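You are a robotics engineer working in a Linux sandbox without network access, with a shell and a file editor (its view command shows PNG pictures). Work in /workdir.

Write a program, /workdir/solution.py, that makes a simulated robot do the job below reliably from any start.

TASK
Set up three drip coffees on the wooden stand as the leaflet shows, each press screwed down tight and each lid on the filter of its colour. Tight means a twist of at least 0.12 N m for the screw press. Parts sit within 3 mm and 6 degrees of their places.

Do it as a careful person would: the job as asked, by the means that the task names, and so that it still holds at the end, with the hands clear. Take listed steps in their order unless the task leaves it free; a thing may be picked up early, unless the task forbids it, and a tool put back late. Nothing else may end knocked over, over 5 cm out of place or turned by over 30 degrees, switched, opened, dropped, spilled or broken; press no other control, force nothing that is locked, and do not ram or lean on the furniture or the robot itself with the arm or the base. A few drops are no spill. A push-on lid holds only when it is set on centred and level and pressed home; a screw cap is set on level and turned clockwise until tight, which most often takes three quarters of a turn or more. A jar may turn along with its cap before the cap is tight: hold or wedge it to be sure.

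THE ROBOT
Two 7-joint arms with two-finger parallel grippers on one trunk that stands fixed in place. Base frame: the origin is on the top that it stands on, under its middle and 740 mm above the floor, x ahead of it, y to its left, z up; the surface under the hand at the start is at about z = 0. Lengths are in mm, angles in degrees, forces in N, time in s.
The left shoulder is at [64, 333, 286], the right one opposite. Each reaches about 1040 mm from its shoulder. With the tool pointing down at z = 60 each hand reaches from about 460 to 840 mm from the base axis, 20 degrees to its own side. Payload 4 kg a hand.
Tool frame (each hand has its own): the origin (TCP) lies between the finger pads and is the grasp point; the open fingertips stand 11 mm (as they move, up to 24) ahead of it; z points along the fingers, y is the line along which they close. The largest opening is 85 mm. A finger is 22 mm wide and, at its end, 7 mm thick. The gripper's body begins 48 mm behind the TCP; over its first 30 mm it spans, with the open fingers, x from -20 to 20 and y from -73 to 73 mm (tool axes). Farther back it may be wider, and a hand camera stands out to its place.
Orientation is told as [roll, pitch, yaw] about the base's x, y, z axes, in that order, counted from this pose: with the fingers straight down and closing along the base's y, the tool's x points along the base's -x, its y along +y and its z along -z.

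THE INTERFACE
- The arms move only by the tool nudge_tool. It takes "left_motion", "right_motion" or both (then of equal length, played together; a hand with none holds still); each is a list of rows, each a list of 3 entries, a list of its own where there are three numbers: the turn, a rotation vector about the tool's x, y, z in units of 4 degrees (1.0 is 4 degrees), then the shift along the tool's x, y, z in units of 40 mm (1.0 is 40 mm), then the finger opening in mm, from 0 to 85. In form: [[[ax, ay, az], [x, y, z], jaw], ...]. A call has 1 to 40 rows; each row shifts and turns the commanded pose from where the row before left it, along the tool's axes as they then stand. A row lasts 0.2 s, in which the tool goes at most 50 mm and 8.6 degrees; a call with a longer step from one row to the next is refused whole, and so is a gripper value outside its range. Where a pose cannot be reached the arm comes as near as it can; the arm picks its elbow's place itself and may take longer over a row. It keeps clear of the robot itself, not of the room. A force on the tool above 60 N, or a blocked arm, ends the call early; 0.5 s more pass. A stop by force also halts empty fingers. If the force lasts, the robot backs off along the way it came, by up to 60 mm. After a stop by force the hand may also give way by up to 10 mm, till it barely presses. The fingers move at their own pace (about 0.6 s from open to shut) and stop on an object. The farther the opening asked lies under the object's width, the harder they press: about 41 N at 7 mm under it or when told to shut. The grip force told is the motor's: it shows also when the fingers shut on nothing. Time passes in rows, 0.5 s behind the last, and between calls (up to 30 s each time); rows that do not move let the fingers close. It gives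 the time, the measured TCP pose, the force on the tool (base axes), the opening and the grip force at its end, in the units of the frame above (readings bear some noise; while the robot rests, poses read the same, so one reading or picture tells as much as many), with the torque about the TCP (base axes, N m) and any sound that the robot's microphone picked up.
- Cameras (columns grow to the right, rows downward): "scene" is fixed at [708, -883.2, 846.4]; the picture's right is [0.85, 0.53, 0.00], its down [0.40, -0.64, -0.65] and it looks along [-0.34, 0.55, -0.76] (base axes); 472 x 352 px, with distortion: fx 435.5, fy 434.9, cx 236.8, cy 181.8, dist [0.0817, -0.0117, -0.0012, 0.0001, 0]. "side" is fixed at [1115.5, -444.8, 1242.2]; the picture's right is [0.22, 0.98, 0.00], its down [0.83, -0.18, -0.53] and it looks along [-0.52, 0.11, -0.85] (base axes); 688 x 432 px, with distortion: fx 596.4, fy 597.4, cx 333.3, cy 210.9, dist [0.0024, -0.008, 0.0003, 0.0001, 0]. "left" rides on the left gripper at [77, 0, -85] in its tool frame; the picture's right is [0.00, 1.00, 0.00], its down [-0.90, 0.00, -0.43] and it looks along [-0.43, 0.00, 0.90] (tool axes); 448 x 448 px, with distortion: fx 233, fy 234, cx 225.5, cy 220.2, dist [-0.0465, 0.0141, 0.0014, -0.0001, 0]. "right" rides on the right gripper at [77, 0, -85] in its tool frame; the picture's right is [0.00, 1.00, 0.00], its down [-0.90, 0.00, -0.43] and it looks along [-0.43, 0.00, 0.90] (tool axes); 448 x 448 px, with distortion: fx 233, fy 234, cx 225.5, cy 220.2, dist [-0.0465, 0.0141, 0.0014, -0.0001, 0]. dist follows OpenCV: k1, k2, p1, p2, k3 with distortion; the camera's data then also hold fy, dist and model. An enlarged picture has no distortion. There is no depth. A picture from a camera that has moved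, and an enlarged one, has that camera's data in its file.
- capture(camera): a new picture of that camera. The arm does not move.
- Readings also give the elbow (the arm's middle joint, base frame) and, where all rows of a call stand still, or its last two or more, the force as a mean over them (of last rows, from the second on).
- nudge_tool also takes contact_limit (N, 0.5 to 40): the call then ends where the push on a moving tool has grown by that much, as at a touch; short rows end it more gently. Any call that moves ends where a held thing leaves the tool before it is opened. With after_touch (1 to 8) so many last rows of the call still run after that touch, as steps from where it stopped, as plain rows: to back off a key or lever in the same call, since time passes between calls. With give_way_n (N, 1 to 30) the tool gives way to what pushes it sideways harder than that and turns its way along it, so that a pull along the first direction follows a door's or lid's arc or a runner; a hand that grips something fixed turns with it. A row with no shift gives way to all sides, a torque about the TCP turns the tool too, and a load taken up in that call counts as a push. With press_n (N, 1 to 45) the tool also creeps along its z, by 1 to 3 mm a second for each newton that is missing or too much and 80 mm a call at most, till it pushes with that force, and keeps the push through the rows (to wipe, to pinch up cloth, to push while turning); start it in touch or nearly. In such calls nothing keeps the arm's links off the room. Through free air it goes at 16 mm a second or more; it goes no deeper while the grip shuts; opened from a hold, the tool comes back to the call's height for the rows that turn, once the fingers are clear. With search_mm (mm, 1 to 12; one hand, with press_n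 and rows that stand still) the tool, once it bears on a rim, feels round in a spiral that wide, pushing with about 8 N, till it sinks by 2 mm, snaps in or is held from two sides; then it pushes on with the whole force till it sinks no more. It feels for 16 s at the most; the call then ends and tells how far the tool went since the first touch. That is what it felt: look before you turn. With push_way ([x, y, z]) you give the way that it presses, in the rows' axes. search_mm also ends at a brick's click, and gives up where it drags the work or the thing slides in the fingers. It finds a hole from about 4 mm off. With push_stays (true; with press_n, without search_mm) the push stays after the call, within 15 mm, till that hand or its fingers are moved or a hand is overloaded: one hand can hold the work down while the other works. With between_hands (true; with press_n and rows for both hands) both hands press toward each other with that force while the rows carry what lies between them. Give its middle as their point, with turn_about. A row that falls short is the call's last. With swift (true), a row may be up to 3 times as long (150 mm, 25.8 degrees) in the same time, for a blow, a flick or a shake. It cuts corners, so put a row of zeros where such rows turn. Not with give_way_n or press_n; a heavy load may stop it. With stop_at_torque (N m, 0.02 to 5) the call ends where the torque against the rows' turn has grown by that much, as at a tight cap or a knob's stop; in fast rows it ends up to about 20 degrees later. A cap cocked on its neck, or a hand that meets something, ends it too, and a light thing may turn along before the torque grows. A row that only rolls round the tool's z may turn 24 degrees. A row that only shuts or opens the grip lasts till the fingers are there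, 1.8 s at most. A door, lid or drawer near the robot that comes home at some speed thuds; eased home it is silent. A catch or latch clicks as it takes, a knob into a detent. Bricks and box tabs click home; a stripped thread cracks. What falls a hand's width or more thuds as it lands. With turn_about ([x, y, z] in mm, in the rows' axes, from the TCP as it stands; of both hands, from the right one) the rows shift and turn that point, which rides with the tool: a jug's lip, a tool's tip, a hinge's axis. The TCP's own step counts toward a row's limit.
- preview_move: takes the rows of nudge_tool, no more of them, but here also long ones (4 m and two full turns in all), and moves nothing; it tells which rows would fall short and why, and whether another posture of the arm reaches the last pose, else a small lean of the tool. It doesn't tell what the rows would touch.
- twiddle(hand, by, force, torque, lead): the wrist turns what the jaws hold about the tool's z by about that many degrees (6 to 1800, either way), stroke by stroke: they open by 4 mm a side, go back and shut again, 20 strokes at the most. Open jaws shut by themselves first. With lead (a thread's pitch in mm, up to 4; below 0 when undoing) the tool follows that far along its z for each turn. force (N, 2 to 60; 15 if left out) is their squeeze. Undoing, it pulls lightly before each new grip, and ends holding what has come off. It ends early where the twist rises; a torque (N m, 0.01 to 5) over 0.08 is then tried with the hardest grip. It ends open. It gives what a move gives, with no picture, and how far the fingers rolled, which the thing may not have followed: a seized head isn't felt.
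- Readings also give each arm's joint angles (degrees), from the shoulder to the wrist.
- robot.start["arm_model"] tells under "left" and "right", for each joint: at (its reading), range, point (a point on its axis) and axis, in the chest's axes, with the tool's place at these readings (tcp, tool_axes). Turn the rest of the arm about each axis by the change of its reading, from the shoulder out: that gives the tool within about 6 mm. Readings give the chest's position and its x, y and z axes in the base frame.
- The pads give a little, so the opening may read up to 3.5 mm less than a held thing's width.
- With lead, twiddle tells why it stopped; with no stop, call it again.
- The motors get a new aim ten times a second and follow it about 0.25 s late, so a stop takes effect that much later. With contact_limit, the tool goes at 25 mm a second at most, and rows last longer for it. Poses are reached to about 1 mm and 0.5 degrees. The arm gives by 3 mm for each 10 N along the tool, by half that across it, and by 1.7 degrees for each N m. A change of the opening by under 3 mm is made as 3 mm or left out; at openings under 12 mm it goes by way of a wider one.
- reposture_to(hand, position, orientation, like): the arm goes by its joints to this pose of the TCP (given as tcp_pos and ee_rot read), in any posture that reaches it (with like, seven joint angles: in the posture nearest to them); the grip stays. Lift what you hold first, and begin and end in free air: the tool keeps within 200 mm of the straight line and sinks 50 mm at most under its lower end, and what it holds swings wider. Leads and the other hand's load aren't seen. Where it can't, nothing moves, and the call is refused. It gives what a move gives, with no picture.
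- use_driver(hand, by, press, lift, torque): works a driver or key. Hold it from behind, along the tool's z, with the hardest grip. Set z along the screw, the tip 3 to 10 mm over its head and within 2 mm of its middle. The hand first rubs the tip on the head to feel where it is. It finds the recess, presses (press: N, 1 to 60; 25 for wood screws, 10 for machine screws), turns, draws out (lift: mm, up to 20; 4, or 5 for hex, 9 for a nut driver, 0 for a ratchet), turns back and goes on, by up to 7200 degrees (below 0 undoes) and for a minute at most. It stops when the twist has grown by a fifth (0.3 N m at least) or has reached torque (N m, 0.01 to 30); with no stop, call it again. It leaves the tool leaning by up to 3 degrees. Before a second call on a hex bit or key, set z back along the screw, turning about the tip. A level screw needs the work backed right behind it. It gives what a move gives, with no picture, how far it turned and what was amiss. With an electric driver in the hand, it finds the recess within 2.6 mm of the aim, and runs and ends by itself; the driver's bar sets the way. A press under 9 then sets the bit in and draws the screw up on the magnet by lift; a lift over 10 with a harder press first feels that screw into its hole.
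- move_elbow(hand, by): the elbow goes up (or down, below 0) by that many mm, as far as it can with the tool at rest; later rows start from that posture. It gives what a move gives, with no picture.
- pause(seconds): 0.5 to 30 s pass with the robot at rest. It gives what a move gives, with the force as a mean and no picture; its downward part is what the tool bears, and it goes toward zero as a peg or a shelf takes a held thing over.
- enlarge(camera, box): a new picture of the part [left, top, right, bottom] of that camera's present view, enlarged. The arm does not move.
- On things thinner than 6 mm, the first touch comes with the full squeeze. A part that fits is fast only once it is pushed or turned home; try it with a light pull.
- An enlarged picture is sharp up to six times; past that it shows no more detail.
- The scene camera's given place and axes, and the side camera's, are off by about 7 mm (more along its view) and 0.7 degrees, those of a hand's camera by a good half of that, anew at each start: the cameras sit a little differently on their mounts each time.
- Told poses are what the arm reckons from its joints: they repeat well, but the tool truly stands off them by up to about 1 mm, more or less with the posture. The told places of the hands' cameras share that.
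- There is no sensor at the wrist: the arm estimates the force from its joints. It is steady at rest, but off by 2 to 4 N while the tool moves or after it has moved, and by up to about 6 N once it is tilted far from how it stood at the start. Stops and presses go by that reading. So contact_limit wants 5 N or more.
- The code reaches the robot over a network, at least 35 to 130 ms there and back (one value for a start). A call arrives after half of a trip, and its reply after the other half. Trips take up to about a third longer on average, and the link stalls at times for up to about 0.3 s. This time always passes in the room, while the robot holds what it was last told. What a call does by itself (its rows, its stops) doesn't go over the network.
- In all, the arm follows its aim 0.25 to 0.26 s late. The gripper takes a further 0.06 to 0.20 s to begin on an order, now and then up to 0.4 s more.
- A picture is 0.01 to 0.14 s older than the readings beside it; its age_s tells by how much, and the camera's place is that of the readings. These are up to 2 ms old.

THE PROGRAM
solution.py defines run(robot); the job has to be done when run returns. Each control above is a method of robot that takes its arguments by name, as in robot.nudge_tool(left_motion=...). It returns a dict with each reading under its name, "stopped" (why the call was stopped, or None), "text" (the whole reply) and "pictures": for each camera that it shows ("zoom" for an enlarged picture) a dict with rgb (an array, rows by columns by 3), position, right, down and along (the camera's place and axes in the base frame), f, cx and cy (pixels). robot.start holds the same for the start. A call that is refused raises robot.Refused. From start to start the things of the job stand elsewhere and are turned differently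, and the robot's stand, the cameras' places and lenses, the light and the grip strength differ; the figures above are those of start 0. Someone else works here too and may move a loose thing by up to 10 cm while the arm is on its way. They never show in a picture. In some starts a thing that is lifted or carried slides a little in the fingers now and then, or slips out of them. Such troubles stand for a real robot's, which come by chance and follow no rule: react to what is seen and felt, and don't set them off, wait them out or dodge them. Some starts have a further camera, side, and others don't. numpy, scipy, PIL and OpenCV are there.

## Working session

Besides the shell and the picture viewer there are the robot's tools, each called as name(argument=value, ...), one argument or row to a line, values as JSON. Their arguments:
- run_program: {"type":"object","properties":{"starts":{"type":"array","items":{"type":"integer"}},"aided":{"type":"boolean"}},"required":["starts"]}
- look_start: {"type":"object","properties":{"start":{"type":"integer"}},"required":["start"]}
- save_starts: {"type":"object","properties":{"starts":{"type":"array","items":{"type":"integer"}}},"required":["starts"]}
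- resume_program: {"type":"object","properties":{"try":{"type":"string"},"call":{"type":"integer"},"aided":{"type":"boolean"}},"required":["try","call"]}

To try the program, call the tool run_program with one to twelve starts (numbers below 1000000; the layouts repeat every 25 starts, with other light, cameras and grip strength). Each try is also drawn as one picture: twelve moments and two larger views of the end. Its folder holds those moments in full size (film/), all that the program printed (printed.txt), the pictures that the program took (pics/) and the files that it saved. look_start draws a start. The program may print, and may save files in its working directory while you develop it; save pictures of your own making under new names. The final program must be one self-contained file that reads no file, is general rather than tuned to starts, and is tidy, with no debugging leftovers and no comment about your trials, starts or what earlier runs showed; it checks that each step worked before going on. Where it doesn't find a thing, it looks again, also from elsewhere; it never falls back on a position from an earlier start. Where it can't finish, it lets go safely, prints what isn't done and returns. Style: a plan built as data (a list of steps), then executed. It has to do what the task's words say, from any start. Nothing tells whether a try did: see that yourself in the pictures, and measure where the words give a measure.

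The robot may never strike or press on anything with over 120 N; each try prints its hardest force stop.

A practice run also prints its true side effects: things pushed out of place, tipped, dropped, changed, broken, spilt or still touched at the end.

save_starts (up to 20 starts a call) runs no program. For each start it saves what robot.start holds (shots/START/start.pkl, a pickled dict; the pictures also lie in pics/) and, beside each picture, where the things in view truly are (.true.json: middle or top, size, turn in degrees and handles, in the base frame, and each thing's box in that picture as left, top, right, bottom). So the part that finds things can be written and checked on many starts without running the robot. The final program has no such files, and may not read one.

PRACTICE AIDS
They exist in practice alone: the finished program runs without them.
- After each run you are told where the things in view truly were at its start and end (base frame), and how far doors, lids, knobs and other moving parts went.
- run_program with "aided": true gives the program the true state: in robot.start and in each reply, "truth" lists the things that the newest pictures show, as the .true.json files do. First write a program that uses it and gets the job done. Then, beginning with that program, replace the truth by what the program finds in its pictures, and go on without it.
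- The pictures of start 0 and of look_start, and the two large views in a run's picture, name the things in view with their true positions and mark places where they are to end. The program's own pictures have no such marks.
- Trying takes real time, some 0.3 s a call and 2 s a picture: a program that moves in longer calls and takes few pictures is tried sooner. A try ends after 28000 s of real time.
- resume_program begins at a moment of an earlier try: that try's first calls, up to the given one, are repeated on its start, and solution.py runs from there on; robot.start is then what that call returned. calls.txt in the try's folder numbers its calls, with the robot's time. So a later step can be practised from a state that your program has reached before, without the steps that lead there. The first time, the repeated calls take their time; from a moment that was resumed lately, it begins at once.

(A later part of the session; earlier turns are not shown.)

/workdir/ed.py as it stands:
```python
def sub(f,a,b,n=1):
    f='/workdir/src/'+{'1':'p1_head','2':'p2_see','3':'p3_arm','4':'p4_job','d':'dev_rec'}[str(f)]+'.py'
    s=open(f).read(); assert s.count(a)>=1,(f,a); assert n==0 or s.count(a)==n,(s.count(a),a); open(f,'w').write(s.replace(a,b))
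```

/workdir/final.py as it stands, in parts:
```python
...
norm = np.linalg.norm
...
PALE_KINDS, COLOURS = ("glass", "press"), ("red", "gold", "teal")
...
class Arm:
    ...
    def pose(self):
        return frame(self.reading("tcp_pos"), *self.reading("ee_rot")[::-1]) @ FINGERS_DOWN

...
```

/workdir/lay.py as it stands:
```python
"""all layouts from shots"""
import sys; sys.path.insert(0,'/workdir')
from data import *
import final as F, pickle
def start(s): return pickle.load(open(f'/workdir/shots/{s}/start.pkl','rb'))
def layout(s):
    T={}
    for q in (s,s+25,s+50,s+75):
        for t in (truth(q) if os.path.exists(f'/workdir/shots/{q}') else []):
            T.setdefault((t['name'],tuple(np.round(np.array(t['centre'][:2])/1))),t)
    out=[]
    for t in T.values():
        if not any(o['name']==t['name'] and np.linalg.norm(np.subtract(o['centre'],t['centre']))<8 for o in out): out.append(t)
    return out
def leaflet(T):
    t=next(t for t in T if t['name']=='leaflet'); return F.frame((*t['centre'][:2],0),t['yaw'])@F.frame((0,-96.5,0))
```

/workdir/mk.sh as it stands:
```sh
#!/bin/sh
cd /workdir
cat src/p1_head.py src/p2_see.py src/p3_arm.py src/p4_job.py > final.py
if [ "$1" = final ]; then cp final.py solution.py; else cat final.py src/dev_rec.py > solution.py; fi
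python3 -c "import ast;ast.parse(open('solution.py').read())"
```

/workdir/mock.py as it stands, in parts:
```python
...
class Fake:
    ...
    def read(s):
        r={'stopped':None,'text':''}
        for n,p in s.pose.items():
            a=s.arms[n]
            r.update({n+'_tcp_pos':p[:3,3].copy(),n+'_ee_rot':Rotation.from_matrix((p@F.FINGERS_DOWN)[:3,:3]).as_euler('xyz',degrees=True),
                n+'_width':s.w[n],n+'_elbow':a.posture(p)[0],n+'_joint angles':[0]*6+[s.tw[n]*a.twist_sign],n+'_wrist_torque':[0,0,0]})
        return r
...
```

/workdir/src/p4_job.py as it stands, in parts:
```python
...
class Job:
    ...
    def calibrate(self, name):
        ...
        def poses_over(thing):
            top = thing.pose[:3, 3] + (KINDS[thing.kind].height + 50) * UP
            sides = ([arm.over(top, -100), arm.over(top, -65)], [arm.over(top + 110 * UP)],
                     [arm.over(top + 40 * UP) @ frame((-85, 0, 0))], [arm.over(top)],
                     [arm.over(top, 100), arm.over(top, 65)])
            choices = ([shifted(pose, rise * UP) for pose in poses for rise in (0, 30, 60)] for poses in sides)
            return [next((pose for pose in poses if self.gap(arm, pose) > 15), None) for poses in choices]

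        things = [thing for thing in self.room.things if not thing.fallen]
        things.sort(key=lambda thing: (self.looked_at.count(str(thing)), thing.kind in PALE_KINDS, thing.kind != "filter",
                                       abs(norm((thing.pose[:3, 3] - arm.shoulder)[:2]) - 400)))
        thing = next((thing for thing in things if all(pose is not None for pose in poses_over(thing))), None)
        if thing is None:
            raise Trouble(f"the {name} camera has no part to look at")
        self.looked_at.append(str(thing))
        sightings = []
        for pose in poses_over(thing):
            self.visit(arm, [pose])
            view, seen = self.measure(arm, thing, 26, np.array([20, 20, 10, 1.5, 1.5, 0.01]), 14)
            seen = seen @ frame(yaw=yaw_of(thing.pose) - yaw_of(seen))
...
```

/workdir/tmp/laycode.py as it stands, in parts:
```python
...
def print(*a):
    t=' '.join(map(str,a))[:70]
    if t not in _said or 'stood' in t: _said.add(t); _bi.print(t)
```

```bash
cd /workdir && sed -n 468,1025p src/p4_job.py
```

```text
    def find_front(self):
        """Turns the stand's frame so that the label lies on the side of -y."""
        self.measure_stand()
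        stand = same_way(self.room.stand, self.room.leaflet)
        turned = stand @ frame(yaw=180)
        here = self.shows_label(stand)
        there = None if here else self.shows_label(turned)
        if here == there:
            raise Trouble("the stand's label is not to be seen")
        self.room.stand = turned if there or here is False else stand

    def shows_label(self, stand):
        """Whether the label is on the side of -y; None if that side cannot be seen."""
        x, z = np.meshgrid(span(45, 1.5), span(5, 2.5) + STAND_TOP / 2)
        face = apply(stand, np.c_[x.ravel(), np.full(x.size, -STAND_HALF[1] - 1), z.ravel()])
        poses = [stand @ tool_pose((along, -STAND_HALF[1] - out, 200), 90 + turn)
                 for turn in (0, 40, -40, 80, -80) for out in (60, 90) for along in (0, 60, -60)]
        options = [(arm, pose) for arm in self.hands for pose in poses if self.gap(arm, pose) > 15]
        for arm, pose in options[::len(options) // 4 + 1]:
            with suppress(Trouble):
                self.visit(arm, [pose])
                view = arm.zoom(face)
                shown = view.shows(face) & ~np.any([behind(view, face, *body) for body in self.room.bodies()], axis=0)
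                if shown.mean() > 0.4:
                    return bool(view.look_up("pale", face[shown]).mean() > 0.35)
        return None

    # moving parts

    def seat_of(self, kind, slot):
        below = self.stacks[slot].get(SEATS[kind].below)
        return level(below.pose if below else self.room.stand @ frame((HOLLOWS[slot], 0, 0)), SEATS[kind].height)

    def ease(self, arm, pose, load, spare, rise):
        """How well a hand gets down to a grasp and up again; NO_WAY if it does not."""
        strain = arm.posture(pose)[2]
        if strain > 1 or tilt_of(pose @ FINGERS_DOWN) > 75:
            return NO_WAY
        poses = pose, shifted(pose, rise * UP), arm.raised(pose, 120)
        gap = min(self.gap(arm, there, spare, load.grip.opening) for there in poses)
        return min(gap, 25) - 40 * strain ** 3 - abs(arm.polar(pose)[3]) / 20 if gap > 3 else NO_WAY

    def tried_before(self, arm, grasp):
        """The cost of a pose that is like earlier ones which came to nothing."""
        return sum(8 + 20 * (norm(turn_between(old, grasp)) < 40) for hand, old in self.grasps
                   if hand is arm and apart(old, grasp) < 20)

    def best_delivery(self, arm, load, slot):
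        """The merit and the yaw of the best way to set a part in its place."""
        seat, spare = self.seat_of(load.thing.kind, slot)[:3, 3], [load.thing, *self.stacks[slot].values()]
        poses = {yaw: frame(seat, yaw) @ load.hold for yaw in ANY_TURN}
        return max((self.ease(arm, pose, load, spare, load.hover) - self.tried_before(arm, pose), yaw)
                   for yaw, pose in poses.items())

    def top_grasps(self, arm, things, grip, pitch):
        """Yields the merits, the hand and the loads of the grasps by which it gets at upright parts."""
        for thing, turn in itertools.product(things, grip.turns):
            load = Load(thing, grip, grip.hold(pitch), turn)
            ease = self.ease(arm, load.grasp, load, self.room.around(thing), HOVER)
            if ease > NO_WAY:
                cost = 1.5 * abs(pitch) + 8 * (arm.name == "left") + 15 * GRIPS[thing.kind].index(grip)
                yield ease - cost - self.tried_before(arm, load.grasp) + 99 * thing.astray_on_stand, arm, load

    def choose(self, things, slot):
        """The merit, hand and load of the best way to bring one of these parts to the stand; no load if none."""
        best = NO_WAY, None, None
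        for pitch in PITCHES:
            for arm, grip in itertools.product(self.hands, GRIPS[things[0].kind]):
                for merit, _, load in heapq.nlargest(1, self.top_grasps(arm, things, grip, pitch), key=FIRST):
                    best = max(best, (merit + self.best_delivery(arm, load, slot)[0], arm, load), key=FIRST)
            if best[0] > 30 - 1.5 * abs(pitch):
                break
        return best

    def take(self, arm, load):
        """Looks at a part from ever closer, grips it and lifts it."""
        thing = load.thing
        self.grasps.append((arm, load.grasp))
        arm.jaw = OPEN
        self.visit(arm, [arm.raised(load.grasp, rise) for rise in (120, 170, 80)])
        self.look_round(arm, arm.look())
        for reach, opening in ((12, OPEN), (4, load.grip.opening)):
            pose = same_way(self.measure(arm, thing, reach)[1], thing.pose)
            thing.pose = level(pose, thing.pose[2, 3]) if tilt_of(pose) < 3 else pose
            blocked = self.ease(arm, load.grasp, load, self.room.around(thing), HOVER) == NO_WAY
            if blocked or thing not in self.room.things:
                raise Trouble(f"the {thing} needs another grasp")
            arm.jaw = opening
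            self.travel(arm, shifted(load.grasp, HOVER * UP))
        self.lift(arm, load)

    def lift(self, arm, load):
        """Sinks to a grasp from above it, grips the part and lifts it."""
        thing = load.thing
        if arm.feel(load.grasp, 5):
            raise Missing(f"the fingers met something on their way to the {thing}", thing)
        if not load.grip.fits(arm.set_jaw(load.grip.shut)):
            arm.set_jaw(load.grip.opening)
            raise Missing(f"the fingers did not get the {thing}", thing)
        self.room.things.remove(thing)
        arm.load = load
        arm.move(shifted(arm.aim, HOVER * UP))

    def free_places(self, thing):
        """Yields roomy places on the table for a part, those near its own first."""
        here, free = thing.body[0][:3, 3] * [1, 1, 0], []
        places = np.vstack([here, self.room.places(0)])
        posts = np.array([(0, 0), *(arm.shoulder[:2] for arm in self.arms.values())])
        to_robot = norm(places[:, None, :2] - posts, axis=2).min(axis=1) - 80
        room = np.minimum(self.room.distances(places, [thing]), to_robot)
        for k in (0, *np.argsort(norm(places - here, axis=1) / 15 - np.minimum(room, 110))):
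            if room[k] > 55 and all(norm(places[k] - place) > 70 for place in free):
                free.append(places[k])
                yield places[k]

    def landings(self, thing):
        """Yields merits and poses for a fallen part: on its foot or, less good, lying where it is easy to take."""
        kind = thing.kind
        lie, grip = LIES[kind][0], SIDE_GRIPS[kind][0]
        again = Load(thing, grip, grip.hold(45 - lie.tilt), 0)
        for place, yaw in itertools.product(itertools.islice(self.free_places(thing), 9), range(0, 360, 30)):
            for tilt in SETTLING_TILTS[kind]:
                yield -tilt / 5, frame(place + 28 * np.sin(np.radians(tilt)) * UP, yaw, tilt)
            grasp = frame(place, yaw) @ lying(kind, lie.tilt, lie.middle) @ again.hold
            ease = max(self.ease(arm, grasp, again, [thing], HOVER) for arm in self.hands)
            if ease > NO_WAY:
                yield ease - 60, frame(place, yaw) @ lying(kind, min(tilt_of(thing.pose), lie.tilt + 25), lie.middle)

    def side_grasps(self, thing):
        """Yields the merits, hands and loads of the grasps that get at a fallen part."""
        for arm, grip in itertools.product(self.hands, SIDE_GRIPS[thing.kind]):
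            for turn, pitch in itertools.product(grip.turns, grip.pitches):
                half = frame(yaw=180 * round(turn / 180))
                load = Load(thing, grip, half @ grip.hold(-pitch * half[0, 0]), wrap(turn, 180))
                ease = self.ease(arm, load.grasp, load, [thing], HOVER)
                if ease > NO_WAY:
                    yield ease - abs(load.turn) / 2 - 30 * grip.overhung - self.tried_before(arm, load.grasp), arm, load

    def choose_move(self, thing, grasps, landings):
        """The best hand and load for moving a part on the table, and the hand's poses for setting it down."""
        options = []
        for (taking, arm, load), (merit, pose) in itertools.product(grasps, landings):
            end = pose @ load.hold
            ease = self.ease(arm, shifted(end, 12 * UP), load, [thing], HOVER)
            if ease > NO_WAY:
                way = apart(load.grasp, end) / 30 + norm(turn_between(load.grasp, end)) / 8
                options.append((taking + merit + ease - way, arm, load, end))
        if not options:
            raise Trouble(f"no hand gets at the {thing}")
        options.sort(key=FIRST, reverse=True)
        _, arm, load, _ = options[0]
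        return arm, load, [option[3] for option in options if option[2] is load]

    def set_down(self, arm, ends):
        """Lowers the held part onto the table at the first of these poses of the hand that it gets to."""
        thing = arm.load.thing
        self.travel(arm, *(shifted(pose, 35 * UP) for pose in ends[:8]))
        arm.feel(shifted(arm.aim, -43 * UP), 3)
        pose = arm.pose @ inv(arm.load.hold) @ frame(yaw=-arm.load.turn)
        thing.pose = pose if tilt_of(pose) > 60 else level(pose, 0)
        self.let_go(arm)

    def stand_up(self, thing):
        """Takes a fallen part across its axis, turns it in the air and sets it on its foot."""
        arm, load, ends = self.choose_move(thing, self.side_grasps(thing), self.landings(thing))
        self.grasps.append((arm, load.grasp))
        arm.jaw = load.grip.opening
        back = -load.grasp[:3, 2] if load.grip.overhung else UP
        self.visit(arm, [shifted(load.grasp, (HOVER + rise) * back) for rise in (20, 50, 80)])
        self.lift(arm, load)
        self.set_down(arm, ends)
        if thing.fallen:
            raise Missing(f"the {thing} had to be laid down elsewhere first", thing)

    def bring_nearer(self, thing, slot):
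        """Moves a part to where a hand can take it to its place on the stand."""
        def merit(place):
            turned = (Thing(thing.kind, thing.colour, frame(place, yaw)) for yaw in (0, 90))
            return min(self.choose([there], slot)[0] for there in turned)

        good = filter(lambda pair: pair[0] > NO_WAY, ((merit(place), place) for place in self.free_places(thing)))
        landings = [(merit, frame(place, yaw)) for merit, place in itertools.islice(good, 6) for yaw in ANY_TURN[::2]]
        grasps = [grasp for arm, grip, pitch in itertools.product(self.hands, GRIPS[thing.kind], PITCHES + FAR_PITCHES)
                  for grasp in heapq.nlargest(1, self.top_grasps(arm, [thing], grip, pitch), key=FIRST)]
        arm, load, ends = self.choose_move(thing, grasps, landings)
        self.take(arm, load)
        self.set_down(arm, ends)

    def measure_load(self, arm):
        """Looks at how the part sits in the fingers; gives its pose."""
        load, kind = arm.load, arm.load.thing.kind
        pose = arm.pose @ inv(load.hold)
        view = arm.zoom(hull(shifted(pose, -load.slack * UP), KINDS[kind].radius, KINDS[kind].height + load.slack, 10))
        pose = find_held(view, kind, pose, load.turn, load.slack)
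        if pose is None:
            raise Trouble(f"the {load.thing} does not show in the fingers")
        load.hold = inv(pose) @ arm.pose
        return pose

    def measure_seat(self, arm, slot, yaw):
        """Looks past the held part at what it is to go on."""
        load, kind = arm.load, arm.load.thing.kind
        seat = self.seat_of(kind, slot)
        mouth = seat[:3, 3] + (SEATS[kind].depth + load.hold[2, 3]) * UP
        turns, lean = (0, 30, -30, 60, -60, 90, -90)[load.troubles:], np.degrees(np.arcsin(-load.hold[0, 2]))
        self.visit(arm, (frame(mouth + rise * UP, yaw + turn) @ tool_pose((88, 0, 0), 0, pitch)
                         for pitch in (0, lean) for turn in turns for rise in (25, 60, 100)))
        below = self.stacks[slot].get(SEATS[kind].below)
        if below:
            below.pose = level(self.measure(arm, below, 10)[1], below.pose[2, 3])
            return self.seat_of(kind, slot)
        hollow = level(seat, 0)
        view = arm.zoom(hull(hollow, HOLLOW_RADIUS, STAND_TOP, 12))
        hiders = [*self.room.bodies(), (arm.pose @ inv(load.hold), *load.thing.body[1:])]
        edges = visible_edges(view, ring(HOLLOW_RADIUS, STAND_TOP), hollow, hiders)
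        rough = best_match(view, edges, grid_of_poses(hollow, span(6, 0.5), span(6, 0.5)), 0.5)
        hollow, agreement = fit_edges(view, edges, rough, RESTING)
        if agreement < 0.4:
            raise Missing("the hollow is not where it was", None)
        return level(hollow, SEATS[kind].height)

    def let_go(self, arm):
        """Opens the fingers and lifts the hand clear."""
        load, arm.load = arm.load, None
        self.room.things.append(load.thing)
        arm.set_jaw(load.grip.opening)
        arm.move(shifted(arm.aim, HOVER * UP))
        arm.set_jaw(OPEN)

    def deliver(self, arm, slot):
        load, thing = arm.load, arm.load.thing
        ease, yaw = self.best_delivery(arm, load, slot)
        if ease == NO_WAY:
            raise Trouble(f"the {thing} cannot be brought to its place")
        self.grasps.append((arm, frame(self.seat_of(thing.kind, slot)[:3, 3], yaw) @ load.hold))
        seat = frame(self.measure_seat(arm, slot, yaw)[:3, 3], yaw)
        self.travel(arm, shifted(seat @ load.hold, load.hover * UP))
        self.measure_load(arm)
        arm.settle(shifted(seat @ load.hold, (SEATS[thing.kind].depth + 6) * UP))
        arm.feel(shifted(seat @ load.hold, -0.8 * UP), 2)
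        lowest = seat[2, 3] + 1.8
        if (arm.pose @ inv(load.hold))[2, 3] > lowest and self.measure_load(arm)[2, 3] > lowest:
            raise Trouble(f"the {thing} caught on its way in")
        thing.pose = level(arm.pose @ inv(load.hold), seat[2, 3])
        self.let_go(arm)
        self.check_seated(arm, thing, seat)
        thing.placed = True
        self.stacks[slot][thing.kind] = thing
        self.grasps.clear()

    def check_seated(self, arm, thing, seat):
        """Looks at a part that has been set down, from up to three sides."""
        for twist in (70, -70, None):
            pose = find_seated(arm.zoom(hull(*thing.body, 10)), thing.kind, thing.pose)
            if pose is not None and abs(pose[2, 3] - seat[2, 3]) < 2.0 and tilt_of(pose) < 3.5:
                thing.pose = level(pose, seat[2, 3])
                return
            if twist:
                arm = self.send(Arm.hovering, seat[:3, 3] + (KINDS[thing.kind].height + 80) * UP, twist)
        if pose is None:
            raise Missing(f"the {thing} is not where it was set down", thing)
        thing.pose = pose
        raise Trouble(f"the {thing} does not sit right")

    def measure_press(self, view, pose):
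        pose = find_press(view, pose, 8)
        if pose is None:
            raise Trouble("the press does not show in its filter")
        return pose

    def set_in_place(self, kind, slot):
        """Brings a part to its place on the stand."""
        colour = "" if kind in PALE_KINDS else self.colours[slot]
        arm = next((arm for arm in self.arms.values() if arm.load), None)
        if arm is None or (arm.load.thing.kind, arm.load.thing.colour) != (kind, colour):
            self.put_back()
            things = self.room.loose(kind, colour)
            if not things:
                raise Trouble(f"no loose {kind} is to be seen")
            if all(thing.fallen for thing in things):
                self.stand_up(things[0])
            things = [thing for thing in things if not thing.fallen]
            _, arm, load = self.choose(things, slot)
            if load is None:
                self.bring_nearer(things[0], slot)
                _, arm, load = self.choose(things, slot)
            if load is None:
                raise Trouble(f"no hand gets the {things[0]} to its place")
            self.take(arm, load)
        self.deliver(arm, slot)

    def choose_stroke(self, cup):
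        """The hand that has most room for half turns over a filter, and its pose halfway through them."""
        top, spare, options = cup.pose[:3, 3] + 80 * UP, self.room.around(cup), []
        for arm, middle in itertools.product(self.hands, (0, 25, -25, 50, -50)):
            gap = min(self.gap(arm, arm.over(top + rise * UP, middle + twist), spare, Driver.GRIP.opening)
                      for twist in range(-90, 91, 15) for rise in (0, HOVER))
            cost = abs(middle) / 10 + 10 * (arm.name == "left") + self.tried_before(arm, arm.over(top, middle)) / 4
            options.append((min(gap, 25) - cost, arm, arm.over(top, middle)))
        merit, arm, halfway = max(options, key=FIRST)
        if merit == NO_WAY:
            raise Trouble("no hand gets upright over the press")
        self.grasps.append((arm, halfway))
        return arm, halfway

    def screw_down(self, slot):
        """Screws a press down, makes sure of its twist, and leaves the filter's ears along the stand."""
        press, cup = self.stacks[slot]["press"], self.stacks[slot]["filter"]
        arm, halfway = self.choose_stroke(cup)
        self.look_into(arm, cup, press)
        driver = Driver(arm, press, cup, halfway)
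        self.travel(arm, shifted(driver.grasp(), HOVER * UP))
        try:
            driver.run_down()
            twist = driver.tighten()
            driver.align(yaw_of(self.room.stand))
            driver.centre()
        finally:
            driver.let_go()
        self.look_into(arm, cup, press)
        if press.pose[2, 3] > SEATS["press"].height - THREAD_LENGTH + 2:
            raise Trouble("the press is not down")
        if abs(wrap(yaw_of(cup.pose) - yaw_of(self.room.stand), 180)) > 4:
            raise Trouble("the filter's ears are not in line")
        self.grasps.clear()
        print(f"Press {slot + 1} is tight, with a twist of {twist:.2f} N m.")

    def look_into(self, arm, cup, press):
        """Measures a filter and the press in it from above."""
        arm.jaw = OPEN
        self.visit(arm, arm.hovering(cup.pose[:3, 3] + 140 * UP))
        view, pose = self.measure(arm, cup, 10)
        cup.pose = level(pose, cup.pose[2, 3])
        press.pose = self.measure_press(view, level(pose, press.pose[2, 3]))

    def clear_hands(self):
        for arm in self.arms.values():
            self.park(arm)

    # after trouble

    def recover(self, trouble):
        """Gets the hands up and clear, and brings what is known up to date."""
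        places = []
        for arm in self.arms.values():
            lost = arm.load and not arm.load.grip.fits(arm.set_jaw(arm.jaw))
            if lost:
                arm.set_jaw(arm.load.grip.opening)
                arm.load = None
                places.append(arm.pose[:3, 3])
            if arm.pose[2, 3] < 400 and (lost or self.gap_now(arm, arm.pose) < 15):
                arm.move(arm.raised(arm.pose, 60))
            if arm.load:
                arm.load.troubles += 1
                if arm.load.troubles > 2 or arm.load.thing.fallen:
                    self.put_back()
        if isinstance(trouble, Missing):
            thing = trouble.args[1]
            if thing is None or thing.placed:
                self.put_back()
                self.measure_stand()
            else:
                self.room.things = [known for known in self.room.things if known is not thing]
                places.append(thing.pose[:3, 3])
        if self.colours and self.missing() and not any(arm.load for arm in self.arms.values()):
            self.search(*places)

    def put_back(self):
        """Sets down what a hand still holds where it came from."""
        for arm in self.arms.values():
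            if arm.load:
                self.park(self.other(arm))
                self.travel(arm, shifted(arm.load.grasp, HOVER * UP))
                arm.feel(shifted(arm.load.grasp, -2 * UP), 3)
                self.let_go(arm)


class Driver:
    """Turns a press by its tab, stroke by stroke.

    The push on the press holds the filter down on its glass. At the thread's end the filter
    slides round with the press, so the push sets the twist and the thread cannot strip.
    """
    GRIP = GRIPS["press"][0]

    def __init__(self, arm, press, cup, halfway):
        self.arm, self.press, self.cup = arm, press, cup
        self.last_yaw = yaw_of(halfway @ FINGERS_DOWN) - 90
        self.axis, self.push, self.gripped = cup.pose[:3, 3], 0.0, False

    def stroke_left(self):
        """How far the tab can be turned till the stroke's end."""
        return (yaw_of(self.press.pose) - self.last_yaw - 5) % 180 + 5

    def room_to_turn(self, tool):
        """How far the hand can turn from a pose till the stroke's end."""
        return wrap(yaw_of(tool @ FINGERS_DOWN) - self.last_yaw - 90) + 90

    def grasp(self):
        place = (*self.cup.pose[:2, 3], max(self.press.pose[2, 3], SEATS["press"].height - THREAD_LENGTH))
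        return frame(place, self.last_yaw + self.stroke_left()) @ self.GRIP.hold(0)

    def take_hold(self):
        arm, grasp = self.arm, self.grasp()
        above = shifted(grasp, 20 * UP)
        swing = self.room_to_turn(grasp) - self.room_to_turn(arm.aim)
        arm.jaw = self.GRIP.opening
        turned = arm.aim @ frame(yaw=-swing)
        rows = [[[0, 0, -swing / 36], [0, 0, 0], arm.jaw]] * 9 if abs(swing) > 5 else []
        arm.aim = turned if rows else arm.aim
        if arm.play(rows + arm.rows([above]), above) or arm.feel(grasp, 5):
            raise Trouble("the fingers met something on their way to the tab")
        arm.idle_twists.append(arm.twist)
        self.gripped = True
        if not self.GRIP.fits(arm.set_jaw(0)):
            raise Trouble("the fingers did not get the tab")

    def let_go(self):
        if not self.gripped:
            return
        arm = self.arm
        self.ramp(min(self.push, LIGHT_PUSH))
        slack = [[0, 0, 0], [0, 0, -GIVE * self.push / 40], 0]
        self.push, self.gripped, arm.jaw = 0.0, False, self.GRIP.opening
        arm.aim, above = arm.pose, shifted(arm.pose, 20 * UP)
        arm.play([slack, STILL + [arm.jaw]] + arm.rows([above]), above)
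        arm.idle_twists.append(arm.twist)

    def bear(self, angle, push):
        """Turns clockwise under a push and steers back to the filter's axis; gives the twist felt."""
        arm, count = self.arm, int(abs(angle) / 12) + 1
        aside = arm.pose[:3, :3].T @ ((self.axis - arm.pose[:3, 3]) * [1, 1, 0]) * [1, 1, 0]
        rows = [[[0, 0, 0], list(aside / 40), 0]] + [STILL + [0]] * (3 if push != self.push else 0)
        self.push = push
        stopped = arm.play(rows + [[[0, 0, angle / count / 4], [0, 0, 0], 0]] * count, arm.pose, press_n=push)
        self.press.pose = arm.pose @ inv(self.GRIP.hold(0))
        if stopped:
            raise Trouble(f"the turn was stopped: {stopped}")
        return arm.twist

    def ramp(self, push):
        """Changes the push bit by bit, since the arm sways with it."""
        for step in np.linspace(self.push, push, int(np.ceil(abs(push - self.push) / 9)) + 1)[1:]:
            self.bear(0, float(step))

    def turn(self, angle, push):
        """Turns by any angle, taking new holds as needed; gives the twist felt at the end."""
        while True:
            room = self.room_to_turn(self.arm.pose)
            if not self.gripped or room < min(angle, 5):
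                self.let_go()
                self.take_hold()
                continue
            if abs(push - self.push) > LIGHT_PUSH:
                self.ramp(push)
            part = min(angle, room + 2, 90)
            twist, angle = self.bear(part, push), angle - part
            if angle <= 0:
                return twist

    def see_filter(self):
        """The filter's pose, with its x axis along the ears."""
        poses = grid_of_poses(self.cup.pose, span(5, 1), span(5, 1))
        pose = find_part(self.arm.zoom(hull(*self.cup.body, 6)), "filter", poses, STANDING)
        if pose is None:
            raise Trouble("the filter does not show round the fingers")
        return pose

    def run_down(self):
        """Turns under a light push till the filter turns along."""
        left = self.press.pose[2, 3] - SEATS["press"].height + THREAD_LENGTH
        self.turn(10 + 90 * max(int(4 * THREAD_TURNS * left / THREAD_LENGTH), 0), LIGHT_PUSH)
        after = yaw_of(self.see_filter())
        for _ in range(16):
            self.turn(90, LIGHT_PUSH)
            before, after = after, yaw_of(self.see_filter())
            if abs(wrap(before - after, 180)) > 45:
                return
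        raise Trouble("the press does not take its thread")

    def tighten(self):
        """Turns on under a firm push; gives the twist, as the mean of many readings since one is too rough."""
        for push in (FIRM_PUSH, HARDEST_PUSH, HARDEST_PUSH):
            self.turn(30, push)
            twist = np.mean([self.turn(7, push) for _ in range(16)]) - np.mean(self.arm.idle_twists[-30:])
            if twist > TIGHT + 0.04:
                break
        if twist < TIGHT:
            raise Trouble(f"the press takes a twist of only {twist:.2f} N m")
        return twist

    def align(self, yaw):
        """Turns press and filter on together till the ears point this way; the push keeps the glass steady."""
        for _ in range(5):
            off = (yaw_of(self.see_filter()) - yaw + 2) % 180 - 2
            if off < 2:
                return
            self.turn(off - 6 * (off > 20), FIRM_PUSH)
        raise Trouble("the filter's ears do not come into line")

    def centre(self):
        """Eases the push and slides the filter back to where it stood."""
        self.ramp(FAINT_PUSH)
        for _ in range(4):
            self.bear(0, FAINT_PUSH)
            off = (self.cup.pose - self.see_filter())[:3, 3]
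            if norm(off[:2]) < 0.7:
                return
            self.axis = self.arm.pose[:3, 3] + np.clip(off, -1.5, 1.5)


# ------------------------------------------------------------------ the plan

SLOTS = range(len(HOLLOWS))
PLAN = (        # words, the coffees that cannot do without it, action, its arguments
    [("find the walls", SLOTS, Job.find_walls, ()), ("look over the table", SLOTS, Job.survey, ())]
    + [(f"calibrate the {name} camera", (), Job.calibrate, (name,)) for name in ("left", "right")]
    + [("find the stand's front", SLOTS, Job.find_front, ())]
    + [(f"set {kind} {slot + 1} in place", [slot], Job.set_in_place, (kind, slot))
       for kind in ("glass", "filter") for slot in SLOTS]
    + [step for slot in SLOTS
       for step in ((f"set press {slot + 1} in place", [slot], Job.set_in_place, ("press", slot)),
                    (f"screw press {slot + 1} tight", [slot], Job.screw_down, (slot,)))]
    + [(f"set lid {slot + 1} in place", [slot], Job.set_in_place, ("lid", slot)) for slot in SLOTS])
TRIES = 10


def attempt(robot, action, *arguments):
    """Runs an action; gives the trouble that ended it, or None."""
    try:
        action(*arguments)
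    except (Trouble, robot.Refused, ValueError) as trouble:     # the last from a fit that has nothing to go by
        return trouble
    return None


def carry_out(robot, job, words, action, arguments):
    """Tries a step till it works; says whether it did."""
    for _ in range(TRIES):
        trouble = attempt(robot, action, job, *arguments)
        if trouble is None:
            return True
        print(f"{words}: {trouble.args[0]}")
        attempt(robot, job.recover, trouble)
    attempt(robot, job.put_back)
    return False


def run(robot):
    job, undone, spoilt = Job(robot), [], set()
    for words, coffees, action, arguments in PLAN:
        hopeless = spoilt.issuperset(coffees or SLOTS)
        if (hopeless or not carry_out(robot, job, words, action, arguments)) and coffees:
            undone.append(words)
            spoilt.update(coffees)
    attempt(robot, job.put_back)
    attempt(robot, job.clear_hands)
    print("Not done: " + "; ".join(undone) if undone else "All three coffees are set up.")
```

```bash
cd /workdir && python3 - <<'E'
from ed import sub
sub(4,'''        things = [thing for thing in self.room.things if not thing.fallen]
        things.sort(key=lambda thing: (self.looked_at.count(str(thing)), thing.kind in PALE_KINDS, thing.kind != "filter",
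                                       abs(norm((thing.pose[:3, 3] - arm.shoulder)[:2]) - 400)))
''','''        def rank(thing):
            awkward = abs(norm((thing.pose[:3, 3] - arm.shoulder)[:2]) - 400)
            return self.looked_at.count(str(thing)), thing.kind in PALE_KINDS, thing.kind != "filter", awkward

        things = sorted((thing for thing in self.room.things if not thing.fallen), key=rank)
''')
E
./mk.sh; awk 'length>120 {print FILENAME": "FNR}' final.py
cat > tmp/unused.py <<'E'
import ast,re,collections
s=open('/workdir/final.py').read()
t=ast.parse(s)
names=collections.Counter()
for n in ast.walk(t):
    if isinstance(n,ast.Name) and isinstance(n.ctx,ast.Load): names[n.id]+=1
    if isinstance(n,ast.Attribute) and isinstance(n.ctx,ast.Load): names[n.attr]+=1
for n in ast.walk(t):
    if isinstance(n,(ast.FunctionDef,ast.ClassDef)) and not names[n.name] and not n.name.startswith('__'): print('def',n.name)
    if isinstance(n,ast.Name) and isinstance(n.ctx,ast.Store) and not names[n.id] and n.id!='_': print('var',n.id,n.lineno)
    if isinstance(n,ast.Attribute) and isinstance(n.ctx,ast.Store) and not names[n.attr]: print('attr',n.attr,n.lineno)
    if isinstance(n,(ast.Import,ast.ImportFrom)):
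        for a in n.names:
            if not names[a.asname or a.name]: print('imp',a.name)
    if isinstance(n,ast.FunctionDef):
        loc={x.id for x in ast.walk(n) if isinstance(x,ast.Name) and isinstance(x.ctx,ast.Load)}
        for a in n.args.args:
            if a.arg not in loc and a.arg!='self': print('arg',n.name,a.arg)
        for x in ast.walk(n):
            if isinstance(x,ast.Name) and isinstance(x.ctx,ast.Store) and x.id not in loc and x.id!='_': print('local',n.name,x.id)
import builtins
defined={n.id for n in ast.walk(t) if isinstance(n,ast.Name) and isinstance(n.ctx,ast.Store)}|{n.name for n in ast.walk(t) if isinstance(n,(ast.FunctionDef,ast.ClassDef))}|{a.arg for n in ast.walk(t) if isinstance(n,ast.arguments) for a in n.args+n.kwonlyargs+[x for x in (n.vararg,n.kwarg) if x]}|{(a.asname or a.name) for n in ast.walk(t) if isinstance(n,(ast.Import,ast.ImportFrom)) for a in n.names}|set(dir(builtins))|{n.name for n in ast.walk(t) if isinstance(n,ast.ExceptHandler)}
for n in ast.walk(t):
    if isinstance(n,ast.Name) and n.id not in defined: print('undef',n.id,n.lineno)
E
python3 tmp/unused.py; python3 mock.py rand 54,57 | tail -8
```

```text
def run
arg reach lean
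54 ok  lay7 base [-478. -377.] 42 21s rows 1924 views 3 gap (42, 'calibrate the right camera') l0 l22 r-8 r8  
57 ok  lay1 base [ 369. -270.] 139 99s rows 2068 views 3 gap (14, 'set lid 2 in place') l-8 l-8 l-22 l-8 l0 r-8 r-22  set lid 2 in place: the right arm finds no clear way
```

```bash
cd /workdir && cat src/p2_see.py | sed -n 1,330p
```

```text
# ------------------------------------------------------------------ the parts

def ring(radius, height, centre=(0.0, 0.0), count=60, first=0.0):
    """Points and tangents along a level circle."""
    a = np.radians(first + np.linspace(0, 360, count, endpoint=False))
    return np.c_[centre[0] + radius * np.cos(a), centre[1] + radius * np.sin(a), np.full(count, height),
                 -np.sin(a), np.cos(a), np.zeros(count)]


def stroke(a, b, count=20):
    """Points and tangents along a line, short of its ends."""
    way = np.subtract(b, a)
    return np.c_[a + np.linspace(0.12, 0.88, count)[:, None] * way, np.tile(unit(way), (count, 1))]


def outline(corners, count=20):
    return np.vstack([stroke(a, b, count) for a, b in zip(corners, corners[1:] + corners[:1])])


def rectangle(x, y, z):
    return [(-x, -y, z), (x, -y, z), (x, y, z), (-x, y, z)]


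@dataclass(frozen=True)
class Kind:
    """A kind of part, measured from the middle of its foot."""
    radius: float
    height: float
    rings: tuple        # (radius, height) of its sharp round edges, the plainest first
    core: tuple         # (radius, height) of the body that hides edges behind it
    solids: tuple       # (radius, height) of cylinders that together hold it

    @property
    def edges(self):
        return np.vstack([ring(*edge) for edge in self.rings])


KINDS = {
    "glass": Kind(33.0, 85.0, ((24.7, 23.4), (33.0, 84.5), (29.95, 84.5)), (0.0, 0.0), ((33, 85),)),
    "filter": Kind(44.5, 60.0, ((44.05, 8.3), (30.5, 59.5), (27.3, 59.5)), (31.3, 58.5), ((44.5, 60),)),
    "press": Kind(26.0, 46.0, ((26.0, 2.65),), (9.0, 46.0), ((26, 4), (12, 46))),
    "lid": Kind(32.5, 34.0, ((32.5, 7.7), (27.0, 15.25), (7.9, 32.3)), (0.0, 0.0), ((32.5, 20), (12, 34))),
}
PALE_KINDS, COLOURS = ("glass", "press"), ("red", "gold", "teal")
PRESS_HOLES = np.vstack([ring(10.0, 3.0, count=8), ring(16.25, 3.0, count=14, first=9.0),
                         ring(22.5, 3.0, count=20)])[:, :3]
EAR_RADIUS, EAR_HEIGHT = 37.5, 47.5


@dataclass(frozen=True)
class Lie:
    """A way in which a part lies when it has fallen over, and which of its edges then show from above."""
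    tilt: float
    middle: float       # height of its middle over the table
    rings: tuple
    arcs: tuple = ()    # rings of which only the upper half shows
    sides: tuple = ()   # (radius, height) at both ends of each straight piece of its outline

    @property
    def edges(self):
        lines = [stroke((0, side * a[0], a[1]), (0, side * b[0], b[1])) for a, b in self.sides for side in (-1, 1)]
        return np.vstack([ring(*edge, count=40) for edge in self.rings]
                         + [ring(*edge, count=40)[11:30] for edge in self.arcs] + lines)


FILTER_SIDE = ((26.2, 0.3),), ((42.9, 6.1), (43.8, 9.2), (30.2, 60.4)), (((30.4, 12), (30.5, 45)),)
PRESS_DISC, PRESS_STEM, PRESS_TAB = (((26.0, 0.0),), ((26.0, 3.0),)), ((5.8, 10), (5.8, 30)), ((11.0, 31), (11.0, 46))
LIES = {
    "glass": [Lie(86.0, 30.0, ((32.0, 85.3),), ((25.0, 24.3), (23.6, 9.5), (25.8, 0.0)), (((26.0, 0), (33.1, 85)),))],
    "filter": [Lie(105.0, 37.0, *FILTER_SIDE), Lie(92.0, 43.5, *FILTER_SIDE),
               Lie(180.0, 30.0, ((43.0, 7.0), (26.3, 0.0)))],
    "press": [Lie(109.0, 17.5, *PRESS_DISC, (PRESS_STEM,)), Lie(116.0, 13.0, *PRESS_DISC, (PRESS_STEM, PRESS_TAB))],
    "lid": [Lie(136.0, 18.0, ((32.8, 6.4), (26.6, 1.0), (23.3, -0.5)))],
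}


def lying(kind, tilt, middle):
    """The pose of a tilted part whose middle is at this height over the origin."""
    return frame((0, 0, middle), pitch=tilt) @ frame((0, 0, -KINDS[kind].height / 2))


STAND_HALF, STAND_TOP = (175.0, 53.0), 22.0
HOLLOWS, HOLLOW_RADIUS = (-115.0, 0.0, 115.0), 30.1
STAND_EDGES = np.vstack([outline(rectangle(*STAND_HALF, STAND_TOP), 50)]
                        + [ring(HOLLOW_RADIUS, STAND_TOP, (x, 0.0)) for x in HOLLOWS])

LEAFLET_HALF, LEAFLET_RUN, LEAFLET_TOP, LEAFLET_DEPTH = 210.0, 152.0, 265.0, 195.0


def on_leaflet(across, up):
    """Points of the leaflet's face, across in -1..1 and up in 0..1, from the middle of its lower edge."""
    across, up = np.broadcast_arrays(across, up)
    return np.stack([across * LEAFLET_HALF, up * LEAFLET_RUN, up * LEAFLET_TOP], axis=-1)


@dataclass(eq=False)
class Thing:
    kind: str
    colour: str
    pose: np.ndarray
    placed: bool = False

    def __str__(self):
        return f"{self.colour} {self.kind}".strip()

    @property
    def fallen(self):
        return tilt_of(self.pose) > 60

    @property
    def astray_on_stand(self):
        return self.pose[2, 3] > 5 and not self.placed and not self.fallen

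    @property
    def body(self):
        """The upright cylinder round it."""
        radius, height = KINDS[self.kind].radius, KINDS[self.kind].height
        if self.fallen:
            return level(self.pose @ frame((0, 0, height / 2)), 0), np.hypot(radius, height / 2), 2 * radius
        return self.pose, radius, height

    @property
    def solids(self):
        """Upright cylinders (x, y, z, radius, height) that together hold it."""
        pose, *whole = self.body
        return [(*pose[:3, 3], *size) for size in ([whole] if self.fallen else KINDS[self.kind].solids)]


def hull(pose, radius, height, margin=0.0):
    """Points round a cylinder."""
    return apply(pose, np.vstack([ring(radius + margin, level, count=16)[:, :3] for level in (0, height)]))


# ------------------------------------------------------------------ pictures

def camera_pose(picture):
    pose = np.eye(4)
    pose[:3, :3] = Rotation.from_matrix(np.c_[picture["right"], picture["down"], picture["along"]]).as_matrix()
    pose[:3, 3] = picture["position"]
    return pose


def pinhole(lens, pose, points):
    """Pixels of points for a camera at this pose; far outside the picture for those it cannot show."""
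    local = (points - pose[:3, 3]) @ pose[:3, :3]
    depth = np.maximum(local[..., 2], 1e-3)
    x, y = np.clip(local[..., 0] / depth, -2, 2), np.clip(local[..., 1] / depth, -2, 2)
    k1, k2, p1, p2, _ = lens.get("dist", (0, 0, 0, 0, 0))
    rr = x * x + y * y
    bulge = 1 + k1 * rr + k2 * rr * rr
    x, y = x * bulge + 2 * p1 * x * y + p2 * (rr + 2 * x * x), y * bulge + 2 * p2 * x * y + p1 * (rr + 2 * y * y)
    return np.stack([lens["cx"] + lens["f"] * x, lens["cy"] + lens.get("fy", lens["f"]) * y], axis=-1)


def sample(image, pixels):
    """Values of an image at pixels of any shape."""
    flat = pixels.reshape(-1, 2).astype(np.float32)
    padded = np.resize(flat, (len(flat) // 1024 + 1, 1024, 2))
    values = cv2.remap(image, padded, None, cv2.INTER_LINEAR, borderMode=cv2.BORDER_REPLICATE)
    return values.reshape(-1, *image.shape[2:])[:len(flat)].reshape(pixels.shape[:-1] + image.shape[2:])


def closed(image, radius):
    """The image with its dark spots up to this radius filled in."""
    disc = cv2.getStructuringElement(cv2.MORPH_ELLIPSE, (2 * int(radius) + 1,) * 2)
    return cv2.morphologyEx(image, cv2.MORPH_CLOSE, disc)


def hues(rgb):
    """Each pixel's red and blue against its green, as logarithms, and its brightness."""
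    shade = cv2.GaussianBlur(rgb.astype(np.float32), (0, 0), 0.6) + 2
    return np.log(shade[..., 0] / shade[..., 1]), np.log(shade[..., 2] / shade[..., 1]), shade.max(axis=2)


def table_colour(rgb, otherwise=(-0.15, -0.18, 165.0)):
    """The hues of the green table in a picture, if enough of it shows."""
    red, blue, light = hues(rgb)
    green = (abs(red + blue + 0.35) < 0.12) & (abs(red - blue) < 0.4) & (light > 60)
    return [np.median(values[green]) for values in (red, blue, light)] if green.mean() > 0.05 else otherwise


def colour_masks(rgb, table):
    """Which pixels look like which material; hues are taken relative to the table's."""
    red, blue, light = hues(rgb)
    red, blue, light = red - table[0], blue - table[1], light / table[2]
    masks = {"table": (abs(red) < 0.075) & (abs(blue) < 0.15) & (light > 0.35),
             "red": (red > 0.7) & (blue > -0.3) & (light > 0.15),
             "gold": (red > 0.2) & (blue < -0.5) & (light > 0.25),
             "teal": (red < -0.35) & (light > 0.15),
             "wood": (red > 0.3) & (red < 0.8) & (blue > -0.45) & (blue < 0.1) & (light > 0.2),
             "black": (abs(red - 0.16) < 0.2) & (blue > -0.12) & (light < 0.6),
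             "pale": (red > 0.075) & (red < 0.3) & (blue > -0.25) & (light > 0.5)}
    masks["print"] = masks["red"] | masks["gold"] | masks["teal"] | masks["wood"]
    return {name: mask.astype(np.float32) for name, mask in masks.items()}


class View:
    """A picture with its camera's pose, and with a whole picture of that camera that tells its colour cast."""
    TRUST = 0.3     # the fixed cameras are far off and known only roughly

    def __init__(self, picture, pose, whole):
        self.lens, self.rgb, self.pose, self.whole = picture, np.ascontiguousarray(picture["rgb"]), pose, whole

    @cached_property
    def lab(self):
        lab = cv2.cvtColor(self.rgb, cv2.COLOR_RGB2LAB).astype(np.float32) * np.float32([1, 2, 2])
        return cv2.GaussianBlur(lab, (0, 0), 0.8)

    @cached_property
    def masks(self):
        return colour_masks(self.rgb, table_colour(self.rgb, table_colour(self.whole["rgb"])))

    def project(self, points):
        return pinhole(self.lens, self.pose, points)

    def scale(self, point):
        """Pixels to the mm at a point."""
        return self.lens["f"] / max((point - self.pose[:3, 3]) @ self.pose[:3, 2], 1.0)

    def shows(self, points):
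        pixels = self.project(points)
        return np.all((pixels > 1) & (pixels < np.array(self.rgb.shape[1::-1]) - 2), axis=-1)

    def look_up(self, mask, points):
        return sample(self.masks[mask], self.project(points))

    def edge_field(self, blur):
        """The direction of the edges as doubled angles, of length near 1 where there is one."""
        image = cv2.GaussianBlur(self.lab, (0, 0), blur)
        return doubled_angles(image, 1.5 / (1 + blur))


class HandView(View):
    """A picture of a hand's camera, in which the gripper hides things."""
    TRUST = 1.0

    def __init__(self, picture, tool, mount, whole, opening):
        super().__init__(picture, tool @ mount, whole)
        self.tool, self.opening = tool, opening

    def shows(self, points):
        shown = super().shows(points)
        eye, local = apply(inv(self.tool), self.pose[:3, 3]), apply(inv(self.tool), points)
        for face in (12.0, -12.0):
            share = np.minimum((eye[0] - face) / np.maximum(eye[0] - local[..., 0], 1e-3), 1.0)
            x, y, z = np.moveaxis(eye + (local - eye) * share[..., None], -1, 0)
            out, back = abs(y) - self.opening / 2, tip_ahead(self.opening) + 1.5 - z
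            finger = (back > 0) & (out > -1.5) & (out < 16 + 1.2 * np.maximum(back - 25, 0))
            shown &= ~((x < 13) & (finger | (z < -38)))
        return shown


def doubled_angles(image, floor):
    gx, gy = cv2.Sobel(image, -1, 1, 0) / 8, cv2.Sobel(image, -1, 0, 1) / 8
    power = (gx * gx + gy * gy).sum(axis=2)
    field = np.dstack([(gx * gx - gy * gy).sum(axis=2), (2 * gx * gy).sum(axis=2)])
    return field / (power + floor * np.sqrt(power) + floor ** 2)[..., None]


def behind(view, points, pose, radius, height):
    """Which points an upright cylinder at this pose hides."""
    eye, local = apply(inv(pose), view.pose[:3, 3]), apply(inv(pose), points)
    levels = np.linspace(np.clip(local[:, 2] + 2, 0, None), height, 12)
    share = ((levels - local[:, 2]) / (eye[2] - local[:, 2]))[..., None]
    return (local[:, 2] < height) & (norm((local + share * (eye - local))[..., :2], axis=-1) < radius).any(axis=0)


# ------------------------------------------------------------------ fitting edges

def edge_pixels(view, edges, poses):
    """Pixels and normals of a model's edges at one or many poses."""
    pixels = view.project(apply(poses, edges[:, :3]))
    tangents = unit(view.project(apply(poses, edges[:, :3] + 0.3 * edges[:, 3:])) - pixels)
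    return pixels, tangents[..., ::-1] * [1, -1]


def best_match(view, edges, poses, blur):
    """Of many poses, the one whose edges run along those of the picture."""
    field, scores = view.edge_field(max(0.7, blur * view.scale(poses[0][:3, 3]))), []
    for some in np.array_split(poses, len(poses) // 2000 + 1):
        pixels, normals = edge_pixels(view, edges, some)
        found, nx, ny = sample(field, pixels), normals[..., 0], normals[..., 1]
        scores.append((found[..., 0] * (nx * nx - ny * ny) + found[..., 1] * 2 * nx * ny).mean(axis=1))
    return poses[np.concatenate(scores).argmax()]


def find_edges(view, edges, pose, window):
    """The model's points that have an edge of the picture near, with its pixels and normals."""
    pixels, normals = edge_pixels(view, edges, pose)
    reach = max(2.0, window * view.scale(pose[:3, 3]))
    steps = np.arange(-np.ceil(2 * reach) - 1, np.ceil(2 * reach) + 2) / 2
    profile = sample(view.lab, pixels[:, None] + normals[:, None] * steps[:, None])
    slope = norm(profile[:, 2:] - profile[:, :-2], axis=2)
    peak, each = slope.argmax(axis=1), np.arange(len(edges))
    good = (peak > 0) & (peak < slope.shape[1] - 1) & (slope[each, peak] > 1.5)
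    peak = np.clip(peak, 1, slope.shape[1] - 2)
    before, top, after = (slope[each, peak + k] for k in (-1, 0, 1))
    offset = steps[peak + 1] + 0.25 * (before - after) / np.minimum(before - 2 * top + after, -1e-6)
    return edges[good, :3], (pixels + normals * offset[:, None])[good], normals[good]


def misfit(view, camera, pose, found):
    """How far found edges lie off the model, in mm."""
    points, pixels, normals = found
    return ((pinhole(view.lens, camera, apply(pose, points)) - pixels) * normals).sum(axis=1) / view.scale(pose[:3, 3])


def fit_edges(view, edges, pose, slack, windows=(1.5, 0.9, 0.6)):
    """Fits a pose that may be off by about slack (shift, turn). Also gives the share of edges that agree."""
    move, grain = np.zeros(6), max(0.2, 0.5 / view.scale(pose[:3, 3]))
    for window in windows:
        found = find_edges(view, edges, pose @ small_move(move), window)
        move = least_squares(
            lambda six: np.r_[misfit(view, view.pose, pose @ small_move(six), found), 0.3 * six / slack],
            move, loss="soft_l1" if window > 1 else "cauchy", f_scale=grain, x_scale=slack, max_nfev=15).x
    pose = pose @ small_move(move)
    return pose, np.sum(abs(misfit(view, view.pose, pose, found)) < 1.5 * grain) / max(len(edges), 1)


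def grid_of_poses(pose, x=(0,), y=(0,), z=(0,), yaw=(0,), pitch=(0,), roll=(0,)):
    """The pose, shifted and turned along its own axes in all these ways."""
    values = np.array(list(itertools.product(x, y, z, yaw, pitch, roll)), float)
    moves = np.tile(np.eye(4), (len(values), 1, 1))
    moves[:, :3, :3] = Rotation.from_euler("ZYX", values[:, 3:], degrees=True).as_matrix()
    moves[:, :3, 3] = values[:, :3]
    return pose @ moves


def span(reach, step):
    return np.arange(-round(reach / step), round(reach / step) + 1) * step
```

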